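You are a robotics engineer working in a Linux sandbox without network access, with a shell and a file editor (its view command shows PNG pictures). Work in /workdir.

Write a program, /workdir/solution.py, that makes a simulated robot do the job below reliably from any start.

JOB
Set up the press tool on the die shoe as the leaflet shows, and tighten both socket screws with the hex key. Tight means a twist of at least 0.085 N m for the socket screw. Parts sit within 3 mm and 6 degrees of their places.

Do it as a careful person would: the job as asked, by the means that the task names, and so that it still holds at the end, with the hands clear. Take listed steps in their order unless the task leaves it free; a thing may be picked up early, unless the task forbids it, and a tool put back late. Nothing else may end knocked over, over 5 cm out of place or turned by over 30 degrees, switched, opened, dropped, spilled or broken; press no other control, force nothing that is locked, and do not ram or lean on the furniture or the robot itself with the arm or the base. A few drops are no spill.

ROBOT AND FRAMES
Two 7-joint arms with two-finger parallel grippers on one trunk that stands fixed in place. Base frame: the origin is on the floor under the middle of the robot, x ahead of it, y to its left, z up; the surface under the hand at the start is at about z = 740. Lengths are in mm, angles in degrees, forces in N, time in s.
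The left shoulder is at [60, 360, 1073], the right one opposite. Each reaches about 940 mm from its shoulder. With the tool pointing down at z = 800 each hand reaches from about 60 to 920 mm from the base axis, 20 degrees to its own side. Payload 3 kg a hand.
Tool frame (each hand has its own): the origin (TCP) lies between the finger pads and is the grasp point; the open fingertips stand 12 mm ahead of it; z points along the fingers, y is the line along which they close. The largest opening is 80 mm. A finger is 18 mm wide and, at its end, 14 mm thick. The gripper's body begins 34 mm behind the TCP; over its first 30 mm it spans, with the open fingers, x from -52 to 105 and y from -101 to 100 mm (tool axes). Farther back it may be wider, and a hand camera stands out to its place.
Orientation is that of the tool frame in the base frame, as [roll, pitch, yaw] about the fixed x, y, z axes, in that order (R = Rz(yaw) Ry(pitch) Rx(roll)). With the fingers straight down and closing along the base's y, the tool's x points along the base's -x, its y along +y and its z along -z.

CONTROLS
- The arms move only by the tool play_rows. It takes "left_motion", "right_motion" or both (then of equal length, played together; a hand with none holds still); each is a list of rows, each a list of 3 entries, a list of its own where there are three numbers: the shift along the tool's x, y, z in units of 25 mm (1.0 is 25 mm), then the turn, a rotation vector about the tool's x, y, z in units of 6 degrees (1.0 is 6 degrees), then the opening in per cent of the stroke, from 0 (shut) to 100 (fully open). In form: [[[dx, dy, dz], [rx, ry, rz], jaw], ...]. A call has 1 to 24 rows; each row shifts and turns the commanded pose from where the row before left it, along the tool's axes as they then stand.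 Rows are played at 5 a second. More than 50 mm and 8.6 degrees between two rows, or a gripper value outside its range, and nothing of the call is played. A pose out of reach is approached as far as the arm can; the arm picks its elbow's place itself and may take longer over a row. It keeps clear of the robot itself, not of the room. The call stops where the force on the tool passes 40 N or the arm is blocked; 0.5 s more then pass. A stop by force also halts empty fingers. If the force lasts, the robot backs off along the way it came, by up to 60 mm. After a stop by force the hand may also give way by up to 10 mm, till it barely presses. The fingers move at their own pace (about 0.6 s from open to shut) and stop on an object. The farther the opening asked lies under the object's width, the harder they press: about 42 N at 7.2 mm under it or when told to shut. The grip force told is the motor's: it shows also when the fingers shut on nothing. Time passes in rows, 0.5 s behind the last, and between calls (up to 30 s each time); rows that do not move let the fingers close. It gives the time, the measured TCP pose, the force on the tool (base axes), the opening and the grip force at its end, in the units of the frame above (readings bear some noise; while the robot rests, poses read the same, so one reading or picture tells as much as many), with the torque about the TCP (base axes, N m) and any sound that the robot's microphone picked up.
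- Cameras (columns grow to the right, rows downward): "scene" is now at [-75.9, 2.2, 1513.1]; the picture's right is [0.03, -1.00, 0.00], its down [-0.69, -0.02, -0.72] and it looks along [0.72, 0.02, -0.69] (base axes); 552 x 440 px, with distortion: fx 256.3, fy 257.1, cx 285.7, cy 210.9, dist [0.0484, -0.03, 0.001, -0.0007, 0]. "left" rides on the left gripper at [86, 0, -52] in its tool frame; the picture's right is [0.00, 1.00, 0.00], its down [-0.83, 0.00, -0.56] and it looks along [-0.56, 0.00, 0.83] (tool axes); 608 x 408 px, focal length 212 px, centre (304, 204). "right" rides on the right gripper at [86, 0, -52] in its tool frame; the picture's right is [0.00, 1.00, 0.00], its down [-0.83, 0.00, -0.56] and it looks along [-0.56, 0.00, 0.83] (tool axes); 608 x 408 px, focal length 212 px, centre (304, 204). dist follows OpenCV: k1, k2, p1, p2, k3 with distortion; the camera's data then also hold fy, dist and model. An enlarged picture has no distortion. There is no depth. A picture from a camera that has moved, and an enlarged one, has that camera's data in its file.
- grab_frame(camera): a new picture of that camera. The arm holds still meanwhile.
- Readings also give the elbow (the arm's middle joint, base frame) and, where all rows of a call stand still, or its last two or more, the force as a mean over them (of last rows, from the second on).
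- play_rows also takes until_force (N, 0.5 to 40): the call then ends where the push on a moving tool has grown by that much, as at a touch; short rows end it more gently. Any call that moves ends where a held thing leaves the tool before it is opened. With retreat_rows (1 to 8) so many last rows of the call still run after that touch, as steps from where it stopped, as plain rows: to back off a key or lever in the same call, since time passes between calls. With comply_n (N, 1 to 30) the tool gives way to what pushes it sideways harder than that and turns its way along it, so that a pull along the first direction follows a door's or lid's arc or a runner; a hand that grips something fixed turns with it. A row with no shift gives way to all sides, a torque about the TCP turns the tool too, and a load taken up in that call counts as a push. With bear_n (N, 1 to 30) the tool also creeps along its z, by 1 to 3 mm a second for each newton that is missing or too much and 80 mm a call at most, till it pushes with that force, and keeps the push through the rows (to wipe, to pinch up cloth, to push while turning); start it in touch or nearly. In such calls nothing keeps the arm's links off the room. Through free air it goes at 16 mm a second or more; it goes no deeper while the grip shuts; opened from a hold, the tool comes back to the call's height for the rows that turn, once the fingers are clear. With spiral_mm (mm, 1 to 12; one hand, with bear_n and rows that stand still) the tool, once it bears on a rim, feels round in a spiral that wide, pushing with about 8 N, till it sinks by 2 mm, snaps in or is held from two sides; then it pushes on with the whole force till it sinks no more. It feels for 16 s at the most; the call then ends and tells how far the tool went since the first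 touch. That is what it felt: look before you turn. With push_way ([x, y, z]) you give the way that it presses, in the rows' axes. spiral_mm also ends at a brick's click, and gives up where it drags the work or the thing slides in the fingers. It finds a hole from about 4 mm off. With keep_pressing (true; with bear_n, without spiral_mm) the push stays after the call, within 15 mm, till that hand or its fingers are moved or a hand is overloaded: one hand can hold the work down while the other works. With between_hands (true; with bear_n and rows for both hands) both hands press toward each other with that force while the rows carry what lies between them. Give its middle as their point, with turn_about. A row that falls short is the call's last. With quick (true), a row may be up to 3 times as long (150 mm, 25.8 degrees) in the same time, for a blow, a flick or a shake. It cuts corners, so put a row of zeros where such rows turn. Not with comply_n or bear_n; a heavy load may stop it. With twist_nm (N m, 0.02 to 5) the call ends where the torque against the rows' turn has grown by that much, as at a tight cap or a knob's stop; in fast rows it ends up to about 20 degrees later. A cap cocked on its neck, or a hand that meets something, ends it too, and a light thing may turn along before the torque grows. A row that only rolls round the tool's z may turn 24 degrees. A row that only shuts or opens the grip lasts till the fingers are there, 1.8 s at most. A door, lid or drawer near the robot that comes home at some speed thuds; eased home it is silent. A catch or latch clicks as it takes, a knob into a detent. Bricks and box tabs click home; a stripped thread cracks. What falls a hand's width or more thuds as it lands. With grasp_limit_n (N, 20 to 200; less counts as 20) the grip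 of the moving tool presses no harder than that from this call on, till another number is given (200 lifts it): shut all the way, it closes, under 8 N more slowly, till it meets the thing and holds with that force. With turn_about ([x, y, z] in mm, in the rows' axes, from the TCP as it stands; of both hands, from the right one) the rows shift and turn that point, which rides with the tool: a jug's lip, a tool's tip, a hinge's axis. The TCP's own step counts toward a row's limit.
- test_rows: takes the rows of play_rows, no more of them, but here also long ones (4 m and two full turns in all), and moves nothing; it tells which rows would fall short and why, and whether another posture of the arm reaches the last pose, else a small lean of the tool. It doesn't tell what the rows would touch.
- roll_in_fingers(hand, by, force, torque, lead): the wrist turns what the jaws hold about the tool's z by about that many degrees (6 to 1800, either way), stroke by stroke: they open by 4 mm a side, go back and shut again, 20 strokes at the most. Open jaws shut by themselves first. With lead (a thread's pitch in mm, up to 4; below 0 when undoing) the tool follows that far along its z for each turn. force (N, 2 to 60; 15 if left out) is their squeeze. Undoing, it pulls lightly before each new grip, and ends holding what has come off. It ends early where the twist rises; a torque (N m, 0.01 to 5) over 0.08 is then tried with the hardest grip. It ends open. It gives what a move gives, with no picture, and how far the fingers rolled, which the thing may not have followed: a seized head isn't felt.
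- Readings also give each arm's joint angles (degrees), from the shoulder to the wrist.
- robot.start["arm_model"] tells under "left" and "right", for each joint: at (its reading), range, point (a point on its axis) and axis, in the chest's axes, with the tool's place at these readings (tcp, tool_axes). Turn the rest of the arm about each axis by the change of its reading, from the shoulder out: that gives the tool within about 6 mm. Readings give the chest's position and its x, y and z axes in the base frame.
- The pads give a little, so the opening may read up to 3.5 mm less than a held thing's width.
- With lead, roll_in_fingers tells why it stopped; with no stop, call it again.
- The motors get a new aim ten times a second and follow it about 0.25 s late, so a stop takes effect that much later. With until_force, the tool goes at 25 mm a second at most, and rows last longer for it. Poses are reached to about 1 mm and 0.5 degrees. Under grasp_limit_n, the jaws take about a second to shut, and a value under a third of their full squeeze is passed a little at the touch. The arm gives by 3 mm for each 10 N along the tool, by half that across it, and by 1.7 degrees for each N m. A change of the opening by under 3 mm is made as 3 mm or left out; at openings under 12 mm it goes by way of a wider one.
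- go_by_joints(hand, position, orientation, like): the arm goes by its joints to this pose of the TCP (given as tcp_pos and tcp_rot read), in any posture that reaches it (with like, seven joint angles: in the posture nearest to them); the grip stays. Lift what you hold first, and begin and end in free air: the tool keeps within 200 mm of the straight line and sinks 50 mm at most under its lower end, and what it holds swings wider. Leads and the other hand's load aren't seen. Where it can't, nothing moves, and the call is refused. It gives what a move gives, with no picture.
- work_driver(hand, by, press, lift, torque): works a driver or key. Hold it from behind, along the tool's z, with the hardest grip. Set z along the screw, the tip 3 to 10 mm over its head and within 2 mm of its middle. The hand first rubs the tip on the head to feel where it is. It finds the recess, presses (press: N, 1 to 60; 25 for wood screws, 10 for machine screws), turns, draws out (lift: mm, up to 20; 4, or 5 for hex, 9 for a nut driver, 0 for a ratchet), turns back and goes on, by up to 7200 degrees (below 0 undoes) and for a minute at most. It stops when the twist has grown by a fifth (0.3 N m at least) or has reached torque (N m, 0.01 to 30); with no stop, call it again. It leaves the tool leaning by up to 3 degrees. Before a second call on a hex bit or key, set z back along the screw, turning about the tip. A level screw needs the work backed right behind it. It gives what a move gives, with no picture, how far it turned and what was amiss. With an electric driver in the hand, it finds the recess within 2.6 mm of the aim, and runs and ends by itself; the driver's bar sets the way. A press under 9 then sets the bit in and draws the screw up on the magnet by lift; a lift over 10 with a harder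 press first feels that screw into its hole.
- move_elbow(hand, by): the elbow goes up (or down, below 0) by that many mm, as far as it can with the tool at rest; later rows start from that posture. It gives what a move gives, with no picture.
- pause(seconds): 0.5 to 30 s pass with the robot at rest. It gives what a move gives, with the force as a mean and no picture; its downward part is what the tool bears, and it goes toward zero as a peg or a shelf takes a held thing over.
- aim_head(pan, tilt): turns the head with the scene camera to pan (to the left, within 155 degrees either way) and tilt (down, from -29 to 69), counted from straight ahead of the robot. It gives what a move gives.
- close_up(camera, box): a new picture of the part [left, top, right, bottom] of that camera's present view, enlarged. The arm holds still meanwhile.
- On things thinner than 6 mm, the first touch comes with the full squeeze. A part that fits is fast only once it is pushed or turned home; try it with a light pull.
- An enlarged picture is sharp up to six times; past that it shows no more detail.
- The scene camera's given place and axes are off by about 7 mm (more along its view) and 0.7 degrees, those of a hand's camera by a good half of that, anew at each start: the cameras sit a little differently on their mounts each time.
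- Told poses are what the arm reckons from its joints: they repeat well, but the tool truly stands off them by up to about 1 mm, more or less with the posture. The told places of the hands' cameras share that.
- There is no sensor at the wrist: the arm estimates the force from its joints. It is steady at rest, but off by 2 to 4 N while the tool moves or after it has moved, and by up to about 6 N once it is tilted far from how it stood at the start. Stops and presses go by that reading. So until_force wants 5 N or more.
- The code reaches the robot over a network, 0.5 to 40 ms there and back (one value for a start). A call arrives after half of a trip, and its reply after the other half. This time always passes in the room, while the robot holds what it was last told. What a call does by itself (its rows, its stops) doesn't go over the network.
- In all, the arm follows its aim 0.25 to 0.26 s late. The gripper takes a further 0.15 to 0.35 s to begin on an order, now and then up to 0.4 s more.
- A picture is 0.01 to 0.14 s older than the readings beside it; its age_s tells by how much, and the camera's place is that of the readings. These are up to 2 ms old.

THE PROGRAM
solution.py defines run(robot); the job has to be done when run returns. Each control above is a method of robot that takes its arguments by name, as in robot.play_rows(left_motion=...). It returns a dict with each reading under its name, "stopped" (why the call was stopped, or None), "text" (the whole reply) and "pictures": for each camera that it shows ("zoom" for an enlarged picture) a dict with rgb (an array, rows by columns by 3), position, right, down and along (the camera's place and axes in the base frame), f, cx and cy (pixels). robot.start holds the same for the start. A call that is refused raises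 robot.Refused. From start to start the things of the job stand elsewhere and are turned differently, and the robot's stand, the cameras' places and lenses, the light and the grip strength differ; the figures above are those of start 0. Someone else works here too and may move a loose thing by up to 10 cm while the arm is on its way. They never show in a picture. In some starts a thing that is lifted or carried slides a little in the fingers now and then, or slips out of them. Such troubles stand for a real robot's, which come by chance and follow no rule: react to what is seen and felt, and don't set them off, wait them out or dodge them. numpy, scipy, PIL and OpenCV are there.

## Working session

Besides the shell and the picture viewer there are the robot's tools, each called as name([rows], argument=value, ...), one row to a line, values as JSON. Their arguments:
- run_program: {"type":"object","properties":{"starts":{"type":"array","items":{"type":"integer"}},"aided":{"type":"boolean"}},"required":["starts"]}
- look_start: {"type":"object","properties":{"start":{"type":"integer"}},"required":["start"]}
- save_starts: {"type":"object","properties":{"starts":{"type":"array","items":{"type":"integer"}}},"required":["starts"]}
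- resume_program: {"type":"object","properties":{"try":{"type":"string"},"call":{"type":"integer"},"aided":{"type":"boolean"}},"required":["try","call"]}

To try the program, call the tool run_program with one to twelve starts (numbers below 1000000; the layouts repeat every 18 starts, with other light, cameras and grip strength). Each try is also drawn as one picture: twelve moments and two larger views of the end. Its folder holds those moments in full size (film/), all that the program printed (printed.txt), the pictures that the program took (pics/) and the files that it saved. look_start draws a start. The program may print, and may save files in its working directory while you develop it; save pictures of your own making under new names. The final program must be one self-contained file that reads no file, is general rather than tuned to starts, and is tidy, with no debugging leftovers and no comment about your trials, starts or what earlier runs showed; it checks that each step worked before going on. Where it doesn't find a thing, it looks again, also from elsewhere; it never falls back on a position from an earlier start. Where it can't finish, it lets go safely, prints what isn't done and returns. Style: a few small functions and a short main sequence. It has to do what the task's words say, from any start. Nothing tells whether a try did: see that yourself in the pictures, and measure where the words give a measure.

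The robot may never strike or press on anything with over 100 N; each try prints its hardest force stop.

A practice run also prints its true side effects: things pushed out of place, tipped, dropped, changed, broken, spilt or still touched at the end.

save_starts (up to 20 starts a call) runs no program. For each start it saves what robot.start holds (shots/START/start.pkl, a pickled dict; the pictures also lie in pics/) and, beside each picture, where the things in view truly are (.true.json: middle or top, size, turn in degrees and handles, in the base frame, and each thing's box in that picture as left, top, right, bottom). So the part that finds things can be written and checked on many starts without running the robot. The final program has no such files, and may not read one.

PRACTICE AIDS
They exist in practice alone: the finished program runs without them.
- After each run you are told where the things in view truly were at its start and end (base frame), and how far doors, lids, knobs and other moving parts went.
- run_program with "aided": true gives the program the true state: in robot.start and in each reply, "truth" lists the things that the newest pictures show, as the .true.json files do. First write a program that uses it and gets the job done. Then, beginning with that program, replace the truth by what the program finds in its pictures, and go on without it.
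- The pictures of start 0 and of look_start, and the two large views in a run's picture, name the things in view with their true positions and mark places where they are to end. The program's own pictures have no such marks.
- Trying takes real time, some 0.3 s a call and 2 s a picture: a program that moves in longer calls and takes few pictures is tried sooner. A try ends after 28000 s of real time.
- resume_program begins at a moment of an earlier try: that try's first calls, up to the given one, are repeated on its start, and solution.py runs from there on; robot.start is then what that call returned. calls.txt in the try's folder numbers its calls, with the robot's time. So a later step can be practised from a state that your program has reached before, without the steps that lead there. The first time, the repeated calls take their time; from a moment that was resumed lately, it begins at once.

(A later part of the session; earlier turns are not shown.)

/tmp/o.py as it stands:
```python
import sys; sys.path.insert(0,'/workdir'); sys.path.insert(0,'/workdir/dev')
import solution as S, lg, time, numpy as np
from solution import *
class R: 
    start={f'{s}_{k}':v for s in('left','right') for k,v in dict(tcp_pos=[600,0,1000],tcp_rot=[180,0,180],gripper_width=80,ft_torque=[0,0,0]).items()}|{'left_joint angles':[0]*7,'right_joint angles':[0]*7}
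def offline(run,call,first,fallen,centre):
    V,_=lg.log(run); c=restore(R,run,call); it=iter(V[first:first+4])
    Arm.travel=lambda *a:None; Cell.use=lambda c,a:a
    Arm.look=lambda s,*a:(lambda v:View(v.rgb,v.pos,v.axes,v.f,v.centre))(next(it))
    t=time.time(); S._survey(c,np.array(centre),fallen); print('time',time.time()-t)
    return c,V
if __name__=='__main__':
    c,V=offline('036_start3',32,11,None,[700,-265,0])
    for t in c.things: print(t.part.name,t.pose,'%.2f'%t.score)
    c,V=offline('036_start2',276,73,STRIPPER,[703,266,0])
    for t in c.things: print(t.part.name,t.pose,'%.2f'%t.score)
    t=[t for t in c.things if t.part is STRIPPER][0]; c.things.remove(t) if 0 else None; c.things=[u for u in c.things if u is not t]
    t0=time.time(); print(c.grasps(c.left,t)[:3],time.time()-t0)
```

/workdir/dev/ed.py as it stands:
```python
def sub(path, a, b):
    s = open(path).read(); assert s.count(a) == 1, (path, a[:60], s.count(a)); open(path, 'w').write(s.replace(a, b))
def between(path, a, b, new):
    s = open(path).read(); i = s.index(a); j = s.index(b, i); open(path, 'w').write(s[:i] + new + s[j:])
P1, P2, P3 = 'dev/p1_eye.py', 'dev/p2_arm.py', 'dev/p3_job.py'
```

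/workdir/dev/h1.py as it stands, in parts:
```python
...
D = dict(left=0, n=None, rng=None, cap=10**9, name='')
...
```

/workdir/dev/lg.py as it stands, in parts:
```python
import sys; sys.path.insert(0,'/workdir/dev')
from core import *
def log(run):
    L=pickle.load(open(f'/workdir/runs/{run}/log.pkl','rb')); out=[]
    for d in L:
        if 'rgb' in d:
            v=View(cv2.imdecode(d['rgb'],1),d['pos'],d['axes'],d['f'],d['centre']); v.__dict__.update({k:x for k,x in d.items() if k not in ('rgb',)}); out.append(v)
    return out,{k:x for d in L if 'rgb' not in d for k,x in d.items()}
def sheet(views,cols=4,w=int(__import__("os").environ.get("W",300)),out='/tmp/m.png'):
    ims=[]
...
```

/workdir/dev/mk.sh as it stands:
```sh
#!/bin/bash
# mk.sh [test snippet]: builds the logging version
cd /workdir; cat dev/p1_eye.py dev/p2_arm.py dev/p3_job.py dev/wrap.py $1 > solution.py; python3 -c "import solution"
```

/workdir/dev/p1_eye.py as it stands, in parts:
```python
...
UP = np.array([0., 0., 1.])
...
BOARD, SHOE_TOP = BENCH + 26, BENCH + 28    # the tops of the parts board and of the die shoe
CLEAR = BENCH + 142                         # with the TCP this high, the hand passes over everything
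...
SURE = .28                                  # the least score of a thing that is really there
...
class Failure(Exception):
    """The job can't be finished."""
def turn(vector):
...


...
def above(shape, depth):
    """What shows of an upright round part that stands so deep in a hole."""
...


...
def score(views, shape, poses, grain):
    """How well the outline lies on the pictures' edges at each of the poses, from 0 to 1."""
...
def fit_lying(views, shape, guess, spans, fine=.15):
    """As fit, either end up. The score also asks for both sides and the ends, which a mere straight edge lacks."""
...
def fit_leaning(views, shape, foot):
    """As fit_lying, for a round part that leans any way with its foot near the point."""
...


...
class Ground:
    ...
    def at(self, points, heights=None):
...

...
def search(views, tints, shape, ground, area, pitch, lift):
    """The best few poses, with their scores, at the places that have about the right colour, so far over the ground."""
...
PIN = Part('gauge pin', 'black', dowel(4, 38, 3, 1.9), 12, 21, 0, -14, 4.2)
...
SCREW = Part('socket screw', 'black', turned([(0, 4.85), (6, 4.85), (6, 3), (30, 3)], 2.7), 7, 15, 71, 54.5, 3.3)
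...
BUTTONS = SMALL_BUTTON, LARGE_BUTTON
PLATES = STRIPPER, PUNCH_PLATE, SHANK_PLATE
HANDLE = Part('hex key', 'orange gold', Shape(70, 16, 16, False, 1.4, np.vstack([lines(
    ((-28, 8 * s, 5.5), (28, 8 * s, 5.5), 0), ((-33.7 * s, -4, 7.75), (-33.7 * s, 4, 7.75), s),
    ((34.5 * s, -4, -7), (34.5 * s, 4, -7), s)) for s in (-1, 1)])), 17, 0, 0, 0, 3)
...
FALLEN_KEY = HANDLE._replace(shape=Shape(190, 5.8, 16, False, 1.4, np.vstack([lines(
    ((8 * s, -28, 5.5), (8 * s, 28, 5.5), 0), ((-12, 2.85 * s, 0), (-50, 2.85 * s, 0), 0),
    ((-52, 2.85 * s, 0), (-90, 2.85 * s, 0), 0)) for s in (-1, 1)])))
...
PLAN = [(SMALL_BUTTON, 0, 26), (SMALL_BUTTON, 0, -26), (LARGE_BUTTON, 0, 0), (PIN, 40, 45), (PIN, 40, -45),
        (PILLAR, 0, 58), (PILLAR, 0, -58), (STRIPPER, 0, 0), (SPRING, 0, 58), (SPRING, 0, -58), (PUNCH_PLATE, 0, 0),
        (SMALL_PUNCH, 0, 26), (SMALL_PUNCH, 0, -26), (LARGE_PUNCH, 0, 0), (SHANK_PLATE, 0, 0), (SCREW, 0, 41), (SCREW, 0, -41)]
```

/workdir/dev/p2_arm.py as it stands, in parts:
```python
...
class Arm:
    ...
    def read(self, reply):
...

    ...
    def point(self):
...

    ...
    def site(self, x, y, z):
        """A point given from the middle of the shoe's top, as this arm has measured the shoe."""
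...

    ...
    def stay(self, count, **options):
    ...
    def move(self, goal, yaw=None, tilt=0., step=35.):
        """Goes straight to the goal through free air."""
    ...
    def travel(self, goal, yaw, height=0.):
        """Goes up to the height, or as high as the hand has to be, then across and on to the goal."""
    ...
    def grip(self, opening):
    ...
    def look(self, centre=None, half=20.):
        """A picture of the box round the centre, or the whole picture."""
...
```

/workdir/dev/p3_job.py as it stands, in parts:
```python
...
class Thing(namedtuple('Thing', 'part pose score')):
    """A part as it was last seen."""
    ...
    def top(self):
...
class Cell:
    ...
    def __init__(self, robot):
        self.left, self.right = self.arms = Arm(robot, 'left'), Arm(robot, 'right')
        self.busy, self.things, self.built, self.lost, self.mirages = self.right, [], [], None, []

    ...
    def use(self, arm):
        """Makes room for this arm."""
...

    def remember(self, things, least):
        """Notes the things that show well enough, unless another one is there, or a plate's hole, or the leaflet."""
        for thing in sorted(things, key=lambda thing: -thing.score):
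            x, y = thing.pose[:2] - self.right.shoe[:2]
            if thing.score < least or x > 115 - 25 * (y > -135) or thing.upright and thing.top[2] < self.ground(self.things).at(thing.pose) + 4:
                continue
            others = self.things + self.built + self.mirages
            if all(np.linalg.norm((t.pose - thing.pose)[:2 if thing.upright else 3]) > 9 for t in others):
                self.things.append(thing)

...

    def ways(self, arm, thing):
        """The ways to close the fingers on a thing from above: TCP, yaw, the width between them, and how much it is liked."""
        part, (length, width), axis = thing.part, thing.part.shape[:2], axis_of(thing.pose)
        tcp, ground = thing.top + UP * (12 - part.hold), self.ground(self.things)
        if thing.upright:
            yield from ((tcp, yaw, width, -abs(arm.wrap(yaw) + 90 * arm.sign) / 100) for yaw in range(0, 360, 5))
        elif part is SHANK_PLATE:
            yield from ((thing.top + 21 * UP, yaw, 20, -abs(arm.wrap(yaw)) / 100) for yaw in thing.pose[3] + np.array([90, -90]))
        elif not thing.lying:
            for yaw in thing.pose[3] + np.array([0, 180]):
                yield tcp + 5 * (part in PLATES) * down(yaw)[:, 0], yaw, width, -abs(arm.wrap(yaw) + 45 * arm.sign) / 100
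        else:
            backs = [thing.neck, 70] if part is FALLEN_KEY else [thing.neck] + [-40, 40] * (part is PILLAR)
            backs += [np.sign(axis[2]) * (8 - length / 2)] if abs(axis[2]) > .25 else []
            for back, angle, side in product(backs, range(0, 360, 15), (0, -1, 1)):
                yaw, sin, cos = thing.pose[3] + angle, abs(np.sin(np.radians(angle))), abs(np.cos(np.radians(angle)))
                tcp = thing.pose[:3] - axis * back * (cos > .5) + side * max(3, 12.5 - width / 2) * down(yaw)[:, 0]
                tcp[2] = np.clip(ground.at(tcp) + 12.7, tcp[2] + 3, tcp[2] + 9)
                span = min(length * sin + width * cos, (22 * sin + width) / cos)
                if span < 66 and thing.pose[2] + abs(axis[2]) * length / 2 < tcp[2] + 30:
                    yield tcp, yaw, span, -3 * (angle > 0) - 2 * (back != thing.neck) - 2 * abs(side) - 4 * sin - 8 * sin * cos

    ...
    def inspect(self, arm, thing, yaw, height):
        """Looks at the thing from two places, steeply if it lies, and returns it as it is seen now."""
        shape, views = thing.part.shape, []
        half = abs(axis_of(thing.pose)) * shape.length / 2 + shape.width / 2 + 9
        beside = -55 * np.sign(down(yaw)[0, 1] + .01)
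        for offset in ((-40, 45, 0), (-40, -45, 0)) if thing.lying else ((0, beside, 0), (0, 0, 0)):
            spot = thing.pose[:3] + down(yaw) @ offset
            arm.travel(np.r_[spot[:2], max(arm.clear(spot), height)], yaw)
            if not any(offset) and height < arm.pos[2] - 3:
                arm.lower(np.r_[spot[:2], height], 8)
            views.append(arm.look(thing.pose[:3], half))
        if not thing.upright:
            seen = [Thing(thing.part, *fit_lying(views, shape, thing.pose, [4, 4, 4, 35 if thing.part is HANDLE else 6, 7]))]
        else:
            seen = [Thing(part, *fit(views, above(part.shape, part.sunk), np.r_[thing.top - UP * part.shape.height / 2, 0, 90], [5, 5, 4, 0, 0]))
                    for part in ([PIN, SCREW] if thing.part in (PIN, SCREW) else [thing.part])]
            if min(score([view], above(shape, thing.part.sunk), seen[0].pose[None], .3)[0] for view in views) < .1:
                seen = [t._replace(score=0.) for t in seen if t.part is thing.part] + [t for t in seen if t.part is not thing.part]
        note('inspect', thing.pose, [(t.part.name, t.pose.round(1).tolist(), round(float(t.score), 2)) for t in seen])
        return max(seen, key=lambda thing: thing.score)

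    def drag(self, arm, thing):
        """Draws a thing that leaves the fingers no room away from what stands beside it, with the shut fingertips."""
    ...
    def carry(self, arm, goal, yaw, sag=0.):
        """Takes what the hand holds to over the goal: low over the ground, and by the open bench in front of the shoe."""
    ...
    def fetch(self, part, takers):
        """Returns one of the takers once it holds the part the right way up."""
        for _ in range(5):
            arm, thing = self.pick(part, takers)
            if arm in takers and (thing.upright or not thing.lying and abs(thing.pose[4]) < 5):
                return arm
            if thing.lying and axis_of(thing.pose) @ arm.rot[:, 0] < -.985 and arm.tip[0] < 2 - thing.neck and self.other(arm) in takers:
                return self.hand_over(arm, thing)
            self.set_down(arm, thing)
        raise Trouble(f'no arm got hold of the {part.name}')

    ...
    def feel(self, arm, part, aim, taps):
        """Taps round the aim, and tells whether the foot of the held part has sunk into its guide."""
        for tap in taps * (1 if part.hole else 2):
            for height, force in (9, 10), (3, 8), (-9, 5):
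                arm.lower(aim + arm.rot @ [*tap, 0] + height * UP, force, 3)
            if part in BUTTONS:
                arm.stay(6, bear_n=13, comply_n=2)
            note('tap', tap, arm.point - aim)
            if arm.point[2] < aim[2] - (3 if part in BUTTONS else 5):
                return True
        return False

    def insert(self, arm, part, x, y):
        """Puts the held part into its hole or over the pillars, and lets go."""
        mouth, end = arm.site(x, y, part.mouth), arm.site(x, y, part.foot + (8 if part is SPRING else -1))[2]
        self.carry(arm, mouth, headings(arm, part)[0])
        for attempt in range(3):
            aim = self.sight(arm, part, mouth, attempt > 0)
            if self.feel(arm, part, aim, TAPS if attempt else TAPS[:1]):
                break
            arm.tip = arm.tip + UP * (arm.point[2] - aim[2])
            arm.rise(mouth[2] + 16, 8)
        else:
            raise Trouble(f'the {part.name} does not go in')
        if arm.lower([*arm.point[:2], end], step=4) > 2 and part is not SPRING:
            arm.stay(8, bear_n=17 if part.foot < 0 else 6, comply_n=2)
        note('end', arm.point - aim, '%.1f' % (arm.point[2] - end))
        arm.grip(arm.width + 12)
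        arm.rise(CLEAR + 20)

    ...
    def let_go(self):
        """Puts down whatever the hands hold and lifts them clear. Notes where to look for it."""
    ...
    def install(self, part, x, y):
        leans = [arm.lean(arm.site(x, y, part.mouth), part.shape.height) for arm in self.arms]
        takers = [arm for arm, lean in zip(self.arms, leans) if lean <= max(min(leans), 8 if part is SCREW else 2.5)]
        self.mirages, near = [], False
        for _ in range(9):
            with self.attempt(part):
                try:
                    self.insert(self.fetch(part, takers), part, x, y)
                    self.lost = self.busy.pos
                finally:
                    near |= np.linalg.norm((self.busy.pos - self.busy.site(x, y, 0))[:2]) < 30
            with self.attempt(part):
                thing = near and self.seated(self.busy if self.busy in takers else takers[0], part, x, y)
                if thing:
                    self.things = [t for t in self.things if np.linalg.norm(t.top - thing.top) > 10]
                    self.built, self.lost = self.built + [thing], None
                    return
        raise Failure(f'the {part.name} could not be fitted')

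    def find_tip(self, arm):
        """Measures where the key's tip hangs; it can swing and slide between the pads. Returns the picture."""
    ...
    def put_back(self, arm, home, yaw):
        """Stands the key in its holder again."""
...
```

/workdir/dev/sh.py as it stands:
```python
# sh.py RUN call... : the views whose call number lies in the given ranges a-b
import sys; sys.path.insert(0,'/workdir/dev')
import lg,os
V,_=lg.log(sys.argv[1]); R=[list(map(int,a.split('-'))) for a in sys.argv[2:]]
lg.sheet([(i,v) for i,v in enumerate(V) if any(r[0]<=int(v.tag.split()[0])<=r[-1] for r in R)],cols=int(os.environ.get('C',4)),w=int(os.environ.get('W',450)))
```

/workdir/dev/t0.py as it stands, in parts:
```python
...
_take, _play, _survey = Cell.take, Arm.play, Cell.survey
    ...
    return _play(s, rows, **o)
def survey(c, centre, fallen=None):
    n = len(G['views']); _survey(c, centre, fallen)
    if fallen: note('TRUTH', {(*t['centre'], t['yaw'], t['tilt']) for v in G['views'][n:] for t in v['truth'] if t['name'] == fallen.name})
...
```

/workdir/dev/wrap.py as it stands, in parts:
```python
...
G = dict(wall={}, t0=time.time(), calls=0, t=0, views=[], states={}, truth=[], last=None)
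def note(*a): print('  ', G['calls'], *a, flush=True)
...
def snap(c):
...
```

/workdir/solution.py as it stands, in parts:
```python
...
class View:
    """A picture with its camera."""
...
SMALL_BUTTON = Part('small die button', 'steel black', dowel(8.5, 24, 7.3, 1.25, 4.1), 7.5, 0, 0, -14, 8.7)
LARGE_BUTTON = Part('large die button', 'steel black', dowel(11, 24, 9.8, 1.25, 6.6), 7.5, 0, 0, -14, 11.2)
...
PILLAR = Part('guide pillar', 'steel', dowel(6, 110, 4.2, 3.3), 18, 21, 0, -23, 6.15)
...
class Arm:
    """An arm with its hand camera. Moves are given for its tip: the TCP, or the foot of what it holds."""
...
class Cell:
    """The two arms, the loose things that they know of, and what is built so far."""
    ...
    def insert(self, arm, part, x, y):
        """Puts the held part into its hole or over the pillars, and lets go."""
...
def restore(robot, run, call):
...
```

View /tmp/m.png

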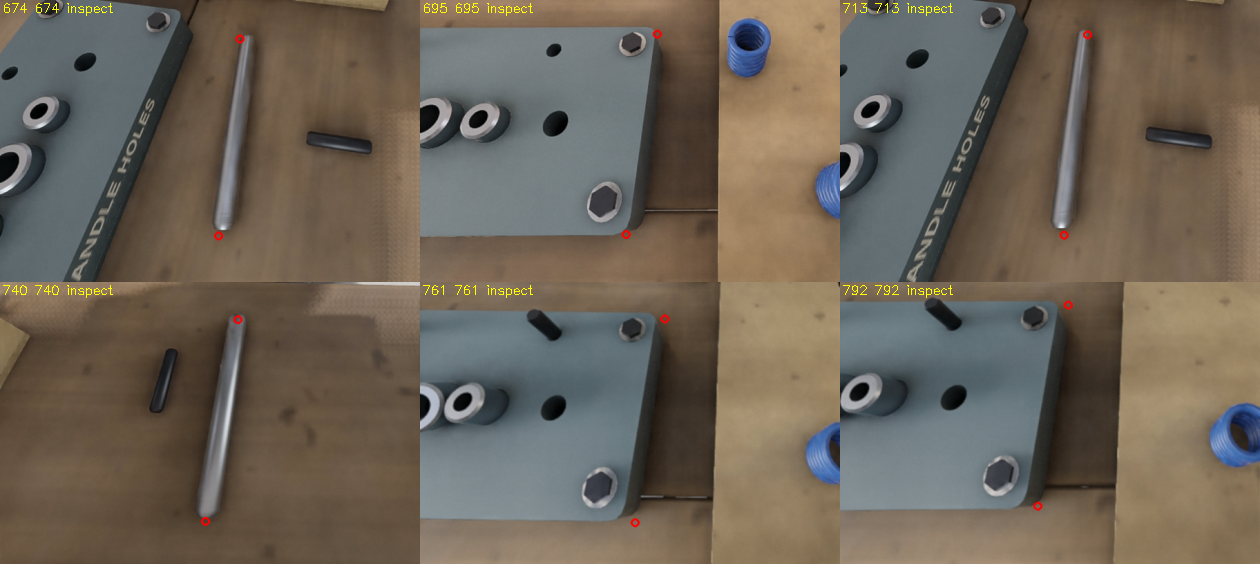

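```bash
cd /workdir; python3 - <<'E'
exec(open('dev/ed.py').read())
sub(P3, "self.busy, self.things, self.built, self.lost, self.mirages = self.right, [], [], None, []",
        "self.busy, self.things, self.built, self.lost, self.mirages = self.right, [], [], None, []")
between(P3, "    def remember(self", "    def ways(self", '''    def remember(self, things):
        """Notes the things that show best, unless another one is there, or a plate's hole, or the leaflet."""
        for thing in sorted(things, key=lambda thing: -thing.score):
            x, y = thing.pose[:2] - self.right.shoe[:2]
            if x > 115 - 25 * (y > -135) or thing.upright and thing.top[2] < self.ground(self.things).at(thing.pose) + 4:
                continue
            others = self.things + self.built + self.mirages
            if all(np.linalg.norm((t.pose - thing.pose)[:2 if thing.upright else 3]) > 10 for t in others):
                self.things.append(thing)

    def fallen(self, views, part, ground, area):
        """Where the part may have come to rest: standing, lying, or leaning in its own hole."""
        found = [fit for pitch in {0, 90 * part.shape.round} for fit in search(views, part.tints, part.shape, ground, area, pitch, 0)]
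        if part is HANDLE:
            return [Thing(FALLEN_KEY, *fit_lying(views, FALLEN_KEY.shape, pose * [1, 1, 1, 1, 0] + [0, 0, 0, 90, 0], [2, 2, 2, 3, 35]))
                    for pose, _ in found]
        mouth = self.right.site(*PLAN[len(self.built)][1:], part.mouth - 2)
        if part.hole and (abs(mouth[:2] - area[0]) < area[1]).all():
            found.append(fit_leaning(views, part.shape, mouth))
        return [Thing(part, *fit) for fit in found]

    def survey(self, centre, missing=None):
        """Looks at the place from four sides and notes what stands there, and where a missing part may have fallen."""
        arm = self.use(self.left if centre[1] > self.right.shoe[1] + 80 else self.right)
        centre, half, views = np.r_[min(centre[0], arm.shoe[0] - 20), centre[1], BOARD + 25], np.array([180, 140, 10]), []
        arm.jaw = 80.
        for yaw in np.array([90, 0, -90, -180]) * arm.sign:
            arm.travel(centre + turn([0, 0, yaw]) @ [-25, 0, 200], yaw)
            views.append(arm.look(centre, half))
        self.things = [thing for thing in self.things if (abs(thing.pose[:2] - centre[:2]) > half[:2] - 5).any()]
        ground, area = self.ground(), (centre[:2], half[:2])
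        lifts = {part: -part.sunk for part, _, _ in PLAN[len(self.built):]} | {HANDLE: 66}
        things = [Thing(part, pose, match) for part, lift in lifts.items() for pose, match in search(
            views, part.tints, above(part.shape, -lift), ground, area, 90 * part.shape.round, lift) if match > SURE]
        if missing:
            ground = self.ground(self.things + [thing for thing in things if thing.part.tints != missing.tints])
            things += [thing for thing in self.fallen(views, missing, ground, area) if thing.score > .2]
        self.remember(things)
        note('survey', centre, missing and [(t.pose.round().tolist(), round(float(t.score), 2)) for t in self.things if t.part.name == missing.name], len(self.things))

    def candidates(self, part):
        """The things that may be such a part: the known one or those where one was lost, then everywhere, twice over."""
        racks = [(-38, y) for y in ((240, 0, -235) if part in PLATES else (-235, 0, 240))]
        places = racks + [(-180, -130), (-180, 130), (-180, -390), (-80, 60), (-80, -200), (-80, 300)]
        first, self.lost = self.lost, None
        for i, centre in enumerate([first] + [self.right.site(x, y, 0) for x, y in places]):
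            self.mirages = self.mirages if i < 7 else []
            if centre is not None:
                self.survey(centre, part)
            things = [thing for thing in self.things if thing.part.name == part.name]
            yield from sorted(things, key=lambda thing: -thing.score - (thing.lying and thing.score > SURE))[:1 if centre is None else 4]

''')
sub(P3, '''                    for part in ([PIN, SCREW] if thing.part in (PIN, SCREW) else [thing.part])]
            if min(score([view], above(shape, thing.part.sunk), seen[0].pose[None], .3)[0] for view in views) < .1:
                seen = [t._replace(score=0.) for t in seen if t.part is thing.part] + [t for t in seen if t.part is not thing.part]
''', '''                    for part in ([PIN, SCREW] if thing.part in (PIN, SCREW) and thing.top[2] < CLEAR else [thing.part])]
''')
sub(P3, '''        return max(seen, key=lambda thing: thing.score)
''', '''        best = max(seen, key=lambda thing: thing.score)
        still_there = score(views[1:], above(best.part.shape, best.part.sunk * best.upright), best.pose[None], .3)[0] > .1
        return best._replace(score=best.score * still_there)
''')
sub(P3, '''        else:
            if not thing.upright:
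                self.drag(arm, thing)
''', '''        else:
            if not thing.upright:
                self.mirages += [thing] * thing.lying
                self.drag(arm, thing)
''')
sub(P3, "@ arm.rot[:, 0] < -.985", "@ arm.rot[:, 0] < -.975")
sub(P3, '''        for tap in taps * (1 if part.hole else 2):
''', '''        level = aim[2]
        for tap in taps * (1 if part.hole else 2):
''')
sub(P3, '''            if arm.point[2] < aim[2] - (3 if part in BUTTONS else 5):
                return True
''', '''            if arm.point[2] < level - (3 if part in BUTTONS else 5):
                return True
            level = np.clip(arm.point[2], level, aim[2] + 2)
''')
sub(P3, "            arm.tip = arm.tip + UP * (arm.point[2] - aim[2])\n", "            arm.tip = arm.tip + UP * max(arm.point[2] - aim[2], 0 if part in BUTTONS else -5)\n")
sub(P3, "for _ in range(9):\n            with self.attempt", "for _ in range(12):\n            with self.attempt")
E
grep -n "def above" -A4 dev/p1_eye.py
```

```text
105:def above(shape, depth):
106-    """What shows of an upright round part that stands so deep in a hole."""
107-    return shape._replace(edges=shape.edges[shape.edges[:, 0] > depth - shape.length / 2])
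108-
109-
```

```bash
cd /workdir; python3 - <<'E'
exec(open('dev/ed.py').read())
sub(P3, "found = [fit for pitch in {0, 90 * part.shape.round} for fit in search(", "found = [hit for pitch in {0, 90 * part.shape.round} for hit in search(")
sub(P3, "return [Thing(part, *fit) for fit in found]", "return [Thing(part, *hit) for hit in found]")
sub(P3, "            self.mirages = self.mirages if i < 7 else []\n", "            if i > 6:\n                self.mirages = []\n")
E
sed -i 's/def survey(c, centre, fallen=None)/def survey(c, centre, fallen=None)/' dev/t0.py; dev/mk.sh dev/t0.py
cat > /tmp/g.py <<'E'
import sys,re; sys.path.insert(0,'/workdir'); sys.path.insert(0,'/workdir/dev')
import solution as S, lg, time, numpy as np
from solution import *
exec(open('/tmp/o.py').read().split('def offline')[0].split('from solution import *')[1])
Arm.travel=lambda *a:None; Cell.use=lambda c,a:a; S.note=lambda *a:None
def off(run,call,part,V,ex):
    L=open(f'/workdir/runs/{run}/log.txt').read(); centre=np.array(re.search(r' %d survey \[([^\]]*)\]'%call,L)[1].split(),float)
    c=restore(R,run,max(k for k in ex['states'] if k<=max(call,min(ex['states'])))); vs=[v for v in V if int(v.tag.split()[0])<=call][-4:]; it=iter(vs)
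    Arm.look=lambda s,*a:(lambda v:View(v.rgb,v.pos,v.axes,v.f,v.centre))(next(it))
    t=time.time(); S._survey(c,centre,part)
    print(run,call,'%.0fs'%(time.time()-t),len(c.things),[(*t.pose.round().astype(int).tolist(),round(float(t.score),2)) for t in c.things if not part or t.part.name==part.name],'\n    T',part and {(*t['centre'],t['tilt']) for v in vs for t in v.truth if t['name']==part.name})
    return c
if __name__=='__main__':
    V,ex=lg.log('040_start8')
    for call,p in (143,SMALL_BUTTON),(304,SMALL_BUTTON),(335,LARGE_BUTTON),(487,PIN),(601,PIN),(710,PILLAR),(756,PILLAR),(50,None): off('040_start8',call,p,V,ex)
E
python3 /tmp/g.py
```

```text
040_start8 143 24s 18 [(534, -155, 781, 0, 90, 0.43), (691, -8, 777, 337, 13, 0.27)] 
    T {(692.0, -8.0, 775.0, 68), (688.0, 46.0, 766.0, 0)}
040_start8 304 24s 18 [(534, -155, 781, 0, 90, 0.43), (688, -5, 777, 95, 80, 0.46)] 
    T {(688.0, -5.0, 775.0, 9), (688.0, 46.0, 766.0, 0)}
040_start8 335 28s 18 [(679, -222, 780, 0, 90, 0.48), (686, 19, 778, 41, -68, 0.49), (690, -2, 774, 0, 90, 0.24)] 
    T {(686.0, 18.0, 776.0, 23)}
040_start8 487 14s 20 [(689, -258, 764, 0, 90, 0.48), (533, -313, 765, 0, 90, 0.44), (611, -314, 765, 0, 90, 0.43), (572, -96, 761, 0, 90, 0.5), (655, -71, 785, 0, 90, 0.26)] 
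    T {(572.0, -96.0, 759.0, 0), (533.0, -313.0, 764.0, 0)}
040_start8 601 13s 16 [(714, -18, 774, 330, -4, 0.52)] 
    T {(715.0, -18.0, 772.0, 90), (728.0, 65.0, 773.0, 0)}
040_start8 710 59s 16 [(767, -204, 801, 0, 90, 0.48), (767, -259, 801, 0, 90, 0.45), (667, 86, 815, 339, -63, 0.58)] 
    T {(767.0, -258.0, 800.0, 0), (667.0, 86.0, 814.0, 27)}
040_start8 756 10s 16 [(695, -78, 745, 0, -2, 0.33)] 
    T {(712.0, 143.0, 746.0, 90), (688.0, 78.0, 800.0, 0)}
040_start8 50 5s 18 [(653, 260, 764, 270, 0, 0.66), (568, 260, 766, 270, 0, 0.63), (739, 260, 765, 90, 0, 0.63), (668, -173, 783, 0, 90, 0.65), (766, -313, 841, 0, 0, 0.62), (536, -266, 782, 0, 90, 0.61), (689, -258, 766, 0, 90, 0.57), (767, -204, 802, 0, 90, 0.54), (611, -312, 765, 0, 90, 0.54), (766, -259, 802, 0, 90, 0.52), (679, -223, 780, 0, 90, 0.5), (533, -312, 765, 0, 90, 0.5), (688, -313, 765, 0, 90, 0.5), (570, -199, 780, 0, 90, 0.45), (533, -156, 781, 0, 90, 0.45), (611, -202, 772, 0, 90, 0.41), (611, -257, 772, 0, 90, 0.4), (612, -148, 772, 0, 90, 0.36)] 
    T None
```

```bash
cd /workdir; python3 - <<'E'
exec(open('dev/ed.py').read())
sub(P3, '''            yield from sorted(things, key=lambda thing: -thing.score - (thing.lying and thing.score > SURE))[:1 if centre is None else 4]
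''','''            things.sort(key=lambda thing: -thing.score - (thing.lying and thing.score > SURE)
                        - (first is not None and np.linalg.norm(thing.pose[:2] - first[:2]) < 50))
            yield from things[:1 if centre is None else 4]
''')
E
for f in runs/0[23][0-9]_start*/log.txt runs/04*/log.txt; do n=$(grep -c "slipped out" $f); k=$(grep -c "stroke" $f); echo "$(dirname $f | cut -d/ -f2):$n/$k"; done | tr '\n' ' '; echo; grep -h -B1 "slipped out" runs/03*/log.txt runs/040*/log.txt | grep -v "^--" | cut -c1-70 | paste - - | cut -c1-150
```

```text
020_start2:0/0 020_start3:0/0 023_start1:0/0 024_start1:0/0 025_start1:0/0 026_start1:0/33 026_start17:1/29 027_start1:0/3 028_start2:0/0 028_start3:0/0 028_start4:0/29 028_start5:0/24 028_start6:0/0 028_start7:0/0 029_start2:0/0 030_start2:0/0 031_start2:0/0 032_start4:0/0 033_start8:0/0 033_start9:0/0 034_start4:0/28 035_start4:0/22 036_start2:1/0 036_start3:0/22 036_start6:0/22 036_start7:3/0 036_start8:2/0 036_start9:0/26 037_start7:0/0 038_start3:0/0 038_start4:0/0 039_start2:4/22 039_start7:0/24 040_start0:1/11 040_start8:1/1 
   297 STOP stopped in row 6 (left hand): the held thing left the tool	stripper plate: it slipped out of the fingers; looking again
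   301 STOP stopped in row 10 (left hand): the held thing left the too	stripper plate: it slipped out of the fingers; looking again
   416 STOP stopped in row 9 (left hand): the held thing left the tool	stripper plate: it slipped out of the fingers; looking again
   484 STOP stopped in row 8 (left hand): the held thing left the tool	punch plate: it slipped out of the fingers; looking again
   388 STOP stopped in row 5 (right hand): the held thing left the too	small punch: it slipped out of the fingers; looking again
   416 STOP stopped in row 6 (right hand): the held thing left the too	small punch: it slipped out of the fingers; looking again
   460 q right [48.1, 37.3, -19.8, 96.9, 15.5, 48.7, -17.1] [640.5, -1	small punch: it slipped out of the fingers; looking again
   523 STOP stopped in row 12 (right hand): the held thing left the to	small punch: it slipped out of the fingers; looking again
   613 STOP stopped in row 22 (right hand): the held thing left the to	large punch: it slipped out of the fingers; looking again
   670 STOP stopped in row 10 (right hand): the held thing left the to	large punch: it slipped out of the fingers; looking again
   885 STOP stopped in row 4 (left hand): the held thing left the tool	die spring: it slipped out of the fingers; looking again
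   587 STOP stopped in row 8 (right hand): the held thing left the too	gauge pin: it slipped out of the fingers; looking again
```

```bash
cd /workdir; grep "^==" runs/039_start7/log.txt | tail -2; grep "^==" runs/039_start2/log.txt | tail -1; head -3 runs/039_start7/calls.txt | cut -c1-150; wc -l runs/039_start7/calls.txt; grep -A14 "^== .* ()" runs/039_start7/log.txt | cut -c1-200; cat dev/t16.py | tail -8
```

```text
== 557 t 947.3 ('socket screw', 0, -41)
== 581 t 982.8 ()
== 838 t 1493.8 ()
1 2.7 s play_rows
2 5.4 s play_rows
3 5.4 s close_up
862 runs/039_start7/calls.txt
== 581 t 982.8 ()
   581 grasps [25, 24, 24]
   582 q right [35.2, 61.0, -47.0, 65.1, 42.6, 70.2, -9.7] [816.1, -258.0, 898.5]
   585 inspect [ 816.77 -312.56  839.96    0.26    0.66] [('hex key', [817.0, -312.8, 839.2, 180.2, -1.4], 0.69)]
   585 grasps [25, 24, 24]
   585 grasp right [ 816.98 -312.84  842.24] 360.2181780920804 30
   587 short 0.3
   588 carry [[817.0, -313.0], [781.0, -226.0], [660.0, -151.0], [638.0, -21.0], [739.0, -21.0]] [68, 68, 60, 52, 44, 36, 28, 20, 12, 9, 9, 9, 9, 9, 9, 9, 26, 48, 48, 74, 74, 9, 9, 9, 9, 74, 74, 86, 1
   590 q right [51.6, 32.4, -26.7, 100.9, 18.7, 50.9, -126.4] [642.4, -48.7, 913.0]
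   591 q right [37.0, 45.9, -16.1, 67.1, 12.4, 68.2, -175.5] [737.1, -20.5, 964.2]
   593 TRUE in hand shank plate [ 11.6 -40.3 117.7] 0 w 16.0
   593 tip [-0.17  0.18 97.9 ] 0.61
   593 head [0.85 0.  ] 0.64
   596 q right [52.8, 55.6, -44.3, 65.3, 37.2, 72.6, 60.6] [739.3, -20.6, 943.7]
   596 stroke 78.6: 80.8>77.8 [0.01 0.01] False 246 0.02 16.0
        for dx in 0, .5, -.5, 1, -1:
            g = aim + [dx, dy, 0]
            arm.lower(g + 7 * UP, 12, 3); arm.lower(g + 3 * UP, 8, 2); a = arm.point - aim
            arm.lower(g - 4 * UP, 5, 2); b = arm.point - aim
            print('tap', dx, dy, a, b, 'IN' if b[2] < -2.5 else '', G['last']['right_contact_force'])
            arm.lower(arm.point + 6 * UP, 12, 3)
    c.sight(arm, part, mouth, yaw)
RUN, CALL = '036_start7', 518
```

```bash
cd /workdir; cat dev/h1.py > dev/t19.py; cat >> dev/t19.py <<'E'

def job(robot):
    c = restore(robot, '039_start7', 581); arm = c.right
    key = next(c.candidates(HANDLE)); heads = [t.top for t in c.built if t.part is SCREW]
    def get():
        D['cap'] = G['calls'] + 260
        for _ in range(8):
            try:
                c.fetch(HANDLE, [arm]).tip[2] += 87; return
            except Trouble as t: print('T', t); c.let_go()
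        raise Failure('no key')
    for goal, yaw in CASES(heads, arm):
        get(); snap(c); print('== held', G['calls'], flush=True); c.find_tip(arm)
        c.carry(arm, goal, yaw)
        if goal[2] > 800: arm.move(goal)
        note('DROP', arm.point); arm.grip(30); arm.stay(5); snap(c); c.let_go()
    get(); c.put_back(arm, np.r_[key.pose[:2], BOARD], (key.pose[3] + 45) % 180 - 45)
CASES = lambda heads, arm: [(heads[1] + 17 * UP, 150), (arm.site(-95, -125, 0), 60), (heads[0] + 17 * UP, 40)]
E
dev/mk.sh dev/t19.py
```

```text
(no output)
```

resume_program(try="039_start7", call=581, aided=true)

```text
start 7: the program ran to its end; ended at 2210 s after 543 calls; force stops 3, the hardest at 59 N; side effects: none; picture: runs/041_start7/film.png
truly, at the start (base frame, mm): large die button middle [768.0, -167.0, 778.0], turned -31.0 degrees; large punch middle [661.0, -258.0, 771.0], turned -90.0 degrees; small die button middle [699.0, -180.0, 778.0], turned -143.0 degrees; small punch middle [661.0, -148.0, 771.0], turned -90.0 degrees; small die button middle [587.0, -152.0, 778.0], turned -57.0 degrees; small punch middle [661.0, -203.0, 771.0], turned -90.0 degrees; guide pillar middle [817.0, -203.0, 800.0], turned -90.0 degrees; gauge pin middle [583.0, -313.0, 764.0], turned -90.0 degrees; die spring middle [775.0, -269.0, 781.0], turned 18.0 degrees; guide pillar middle [817.0, -258.0, 800.0], turned -90.0 degrees; gauge pin middle [661.0, -313.0, 764.0], turned -90.0 degrees; die spring middle [845.0, -131.0, 781.0], turned -32.0 degrees; stripper plate middle [703.0, 260.0, 764.0], turned -90.0 degrees; punch plate middle [618.0, 260.0, 767.0], turned -90.0 degrees; shank plate middle [788.0, 260.0, 778.0], turned -90.0 degrees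; socket screw middle [739.0, -258.0, 766.0], turned -90.0 degrees
truly, at the end (base frame, mm): large die button middle [738.0, 20.0, 766.0], turned -36.0 degrees; large punch middle [738.0, 19.0, 806.0], turned -74.0 degrees; small die button middle [738.0, -6.0, 766.0], turned -142.0 degrees; small punch middle [737.0, -7.0, 806.0], turned -80.0 degrees; small die button middle [738.0, 46.0, 766.0], turned -57.0 degrees; small punch middle [738.0, 45.0, 806.0], turned -77.0 degrees; guide pillar middle [737.0, -38.0, 800.0], turned -79.0 degrees; gauge pin middle [778.0, -25.0, 773.0], turned -91.0 degrees; die spring middle [738.0, 77.0, 798.0], turned 2.0 degrees; guide pillar middle [738.0, 78.0, 800.0], turned -102.0 degrees; gauge pin middle [778.0, 65.0, 773.0], turned -89.0 degrees; die spring middle [737.0, -38.0, 798.0], turned -26.0 degrees; stripper plate middle [738.0, 20.0, 780.0], turned -91.0 degrees; punch plate middle [737.0, 19.0, 818.0], turned -91.0 degrees; shank plate middle [737.0, 19.0, 848.0], turned -91.0 degrees; socket screw middle [736.0, -22.0, 836.0], turned -88.0 degrees
T the left arm did not get to [588. 116. 850.]
T it slipped out of the fingers
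T the fingers meet something beside the hex key
T the fingers meet something beside the hex key
Traceback (most recent call last):
<run_path>.Failure: HARNESS cap
END 1124 2210.0 {'play_rows': 773, 'close_up': 112, 'go_by_joints': 1} 1769
```

```bash
cd /workdir; grep -v -E "^ +[0-9]+ (q |TRUE in|cal |shoe |hole|in hand|unw|end |placed|stroke|head|press|tap)" runs/041_start7/log.txt | sed -e 's/\.0\b//g' -e 's/  */ /g' | cut -c1-190 | head -130
```

```text
 581 grasps [25, 24, 24]
 586 inspect [ 816.77 -312.56 839.96 0.26 0.66] [('hex key', [817.3, -312.8, 838.4, 179.9, -0.9], 0.61)]
 586 grasps [25, 24, 24]
 586 grasp right [ 817.29 -312.78 841.42] 359.8716438461132 30
 588 short -0.4
== held 589
 590 tip [-6.72 0.35 91.01] 0.40
 590 carry [[818, -313], [781, -225], [660, -151], [638, -21], [739, -21]] [68, 68, 60, 52, 44, 36, 28, 20, 12, 9, 9, 9, 9, 9, 9, 26, 48, 48, 74, 9, 9, 9, 74, 74, 80, 102, 124, 96, 96, 25, 1
 594 DROP [738.75 -20.99 869.52]
 605 survey [718.15 -20.9 791. ] [([856, -324, 817, 8, 10], 0.32), ([756, 122, 820, 346, 20], 0.25), ([713, 125, 815, 197, 22], 0.22)] 4
 605 TRUTH set()
 605 grasps [25, 24, 23]
 612 inspect [ 856.39 -324.11 816.87 7.69 9.57] [('hex key', [861.3, -325, 821, 176.6, -15.3], 0.1)]
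 614 grasps [24, 22, 22]
 619 inspect [756.42 122.16 820.07 345.95 19.78] [('hex key', [762.8, 124.5, 825.7, 342.5, 11.9], 0.15)]
 619 grasps [24, 22, 22]
 623 inspect [713.39 124.84 814.6 197.34 22.14] [('hex key', [710.7, 132.1, 814.1, 196.5, 16.3], 0.16)]
 633 survey [ 700.27 -214.6 791. ] [] 1
 633 TRUTH set()
 642 survey [700.15 20.4 791. ] [([720, 2, 841, 272, 5], 0.23)] 2
 642 TRUTH set()
 643 grasps [-38, -39, -40]
 648 inspect [720.27 2.04 840.96 271.9 4.71] [('hex key', [717, -3.8, 843.6, 272.9, 5.1], 0.23)]
 657 survey [700.02 260.4 791. ] [] 0
 657 TRUTH set()
 666 survey [ 558.22 -109.68 791. ] [([570, -80, 750, 400, 1], 0.64), ([681, -49, 850, 270, 15], 0.24)] 2
 666 TRUTH set()
 668 grasps [23, 22, 22]
 672 inspect [569.8 -79.59 750.48 400.02 1.23] [('hex key', [570.8, -78.7, 747.9, 400.6, 0.2], 0.72)]
 672 grasps [22, 21, 21]
 672 grasp left [ 510.42 -130.48 752.7 ] 400.6237083691712 19.8
 675 short 0.1
 676 carry [[571, -79], [577, -46], [583, -13], [589, 20], [589, 20]] [42, 42, 42, 42, 42, 42, 42, 47, 69, 91, 113, 113, 113, 113, 113, 113, 113, 113, 113, 113, 105, 97, 89]
 680 STOP stopped in row 15 (left hand): the force on the tool passed its limit at 45 N (the readings are from after the stop); the commanded pose is now the me 
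 687 inspect [588.63 19.77 928. 0. 0. ] [('hex key', [588, 18.9, 927.1, -0.2, 1.4], 0.61)]
 687 grasp right [587.99 18.91 930.15] -0.24476606901974662 30
 689 short -0.2
 693 STOP stopped in row 2 (left hand): the force on the tool passed its limit at 55 N (the readings are from after the stop); the commanded pose is now the mea 
T the left arm did not get to [588. 116. 850.]
 711 survey [603.27 -19.16 791. ] [([651, -68, 749, 349, -0], 0.67), ([751, -48, 846, 630, -14], 0.21)] 2
 711 TRUTH set()
 713 grasps [26, 24, 24]
 717 inspect [650.59 -67.66 749.18 349.33 -0.01] [('hex key', [651.3, -66.8, 750.2, 350.4, 3.4], 0.66)]
 717 grasps [26, 24, 24]
 717 grasp left [609.93 -59.81 752.7 ] 350.3919323422143 19.8
 720 short -0.1
 721 carry [[651, -67], [597, -35], [595, -4], [589, 20], [589, 20]] [138, 138, 138, 138, 138, 130, 129, 129, 129, 121, 113, 113, 113, 105, 97]
 722 STOP stopped in row 11 (left hand): the held thing left the tool; the commanded pose is now the measured one 
T it slipped out of the fingers
 735 survey [609.3 -59.4 791. ] [([644, -66, 749, 350, 1], 0.68), ([749, -55, 848, 615, 7], 0.21)] 2
 735 TRUTH set()
 737 grasps [26, 24, 24]
 742 inspect [644.04 -66. 748.82 350.49 1.45] [('hex key', [644.7, -65.5, 750.2, 352, 5.8], 0.62)]
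 742 grasps [26, 24, 24]
 742 grasp left [603.32 -59.74 752.7 ] 352.0116887944488 19.8
 745 short 0.5
 746 carry [[645, -65], [603, -62], [587, 10], [589, 20], [589, 20]] [138, 138, 138, 130, 129, 129, 129, 129, 129, 121, 113, 113, 105, 97, 89]
 757 inspect [588.63 19.77 928. 0. 0. ] [('hex key', [587.7, 16.6, 927.2, -0.8, 1.7], 0.67)]
 757 grasp right [587.75 16.55 930.15] -0.7542524276838947 30
 759 short 0.6
== held 764
 765 tip [ 0.91 0.74 96.97] 0.64
 765 carry [[587, 18], [608, -40], [634, -90], [638, -105], [643, -105]] [9, 9, 9, 9, 9, 9, 9, 13, 35, 35, 37, 37]
 767 DROP [ 642.44 -105.17 778.53]
 779 survey [ 643.4 -104.7 791. ] [([757, -178, 774, 163, -0], 0.68)] 1
 779 TRUTH set()
 779 grasps [23, 22, 22]
 783 inspect [ 757.3 -178.25 773.72 163.4 -0.38] [('hex key', [755.8, -177.9, 773.2, 163.3, -0.5], 0.8)]
 783 grasps [23, 22, 22]
 783 grasp right [ 795.98 -189.98 778.7 ] 163.27989832118544 19.8
 785 short 0.4
 786 carry [[756, -177], [636, -171], [583, -62], [596, 20], [596, 20]] [99, 99, 91, 83, 99, 99, 99, 99, 99, 99, 91, 83, 75, 67, 59, 51, 43, 35, 27, 19, 12, 12, 12, 12, 38, 38, 38, 43, 65, 8
 791 set down [595.46 19.58 744.71]
 801 survey [595.46 19.58 791. ] [([596, 21, 748, 270, -0], 0.74), ([692, 89, 817, 450, -0], 0.29)] 2
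 801 TRUTH set()
 802 grasps [16, 16, 14]
 806 inspect [596.07 20.82 748.26 269.75 -0.16] [('hex key', [597.1, 21.5, 746.1, 270.5, -1.1], 0.65)]
 806 grasps [16, 16, 14]
 806 grasp left [597.06 21.53 752.7 ] 390.5392257403775 63.70511776651533
 809 short -0
 810 carry [[597, 22], [597, 22], [597, 21], [597, 20], [597, 20]] [122, 122, 114, 110, 110, 102, 94]
 814 set down [596.69 20.29 743.09]
 828 survey [596.69 20.29 791. ] [([609, 21, 749, 271, 0], 0.72)] 1
 828 TRUTH set()
 830 grasps [25, 23, 23]
 834 inspect [608.96 20.73 748.88 270.75 0.09] [('hex key', [608.9, 20.1, 748.7, 270.9, 1.2], 0.77)]
 834 grasps [25, 23, 23]
 834 grasp left [608.25 62.12 752.7 ] 270.92051437865683 19.8
 837 short 0.5
 838 carry [[609, 20], [602, 19], [596, 20], [589, 20], [589, 20]] [68, 68, 60]
 850 inspect [588.63 19.77 928. 0. 0. ] [('hex key', [588.1, 18, 927.7, -0.5, 1.4], 0.7)]
 850 grasp right [588.14 18.01 930.69] -0.47533018996333 30
 852 short 0.2
== held 857
 858 tip [ 1.26 2.02 97.12] 0.63
 858 carry [[587, 20], [608, 37], [624, 50], [638, 62], [739, 62]] [9, 9, 20, 42, 64, 86, 108, 96, 96, 96, 34, 22]
 861 DROP [738.95 61.31 867.97]
 871 survey [718.15 60.5 791. ] [] 0
 871 TRUTH set()
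 880 survey [ 700.27 -214.6 791. ] [] 0
 880 TRUTH set()
 889 survey [700.15 20.4 791. ] [] 0
 889 TRUTH set()
 899 survey [700.02 260.4 791. ] [] 0
 899 TRUTH set()
 908 survey [ 558.22 -109.68 791. ] [([723, -54, 776, 272, -2], 0.43), ([681, -50, 842, 270, 2], 0.25)] 2
 908 TRUTH set()
 912 grasps [-168, -169, -170]
 918 inspect [722.8 -53.88 775.8 272.25 -1.83] [('hex key', [719.8, -54.9, 777.4, 270.6, -1.7], 0.32)]
 918 grasps [-153, -155, -155]
 918 grasp left [711.51 -59.74 780.7 ] 390.6147777403065 63.70511776651533
 920 short 29.6
 921 grasp left [711.51 -59.74 780.7 ] 390.6147777403065 53.70511776651533
 923 short 29.4
 924 grasp left [719.22 -3.27 787.61] 270.6147777403065 19.8
 926 short 63.9
 927 grasp left [716.64 5.81 788.44] 615.6147777403065 25.89948407986318
 929 short 63
 930 drag [-0.39 -0.92 0. ]
T the fingers meet something beside the hex key
 945 survey [708.2 -83.9 791. ] [] 0
 945 TRUTH set()
 954 survey [ 700.27 -214.6 791. ] [] 0
 954 TRUTH set()
 963 survey [700.15 20.4 791. ] [] 0
 963 TRUTH set()
 972 survey [700.02 260.4 791. ] [] 0
 972 TRUTH set()
 981 survey [ 558.22 -109.68 791. ] [] 0
 981 TRUTH set()
```

```bash
cd /workdir; C=4 W=420 python3 dev/sh.py 041_start7 597-605 864-871 901-908
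```

```text
(no output)
```

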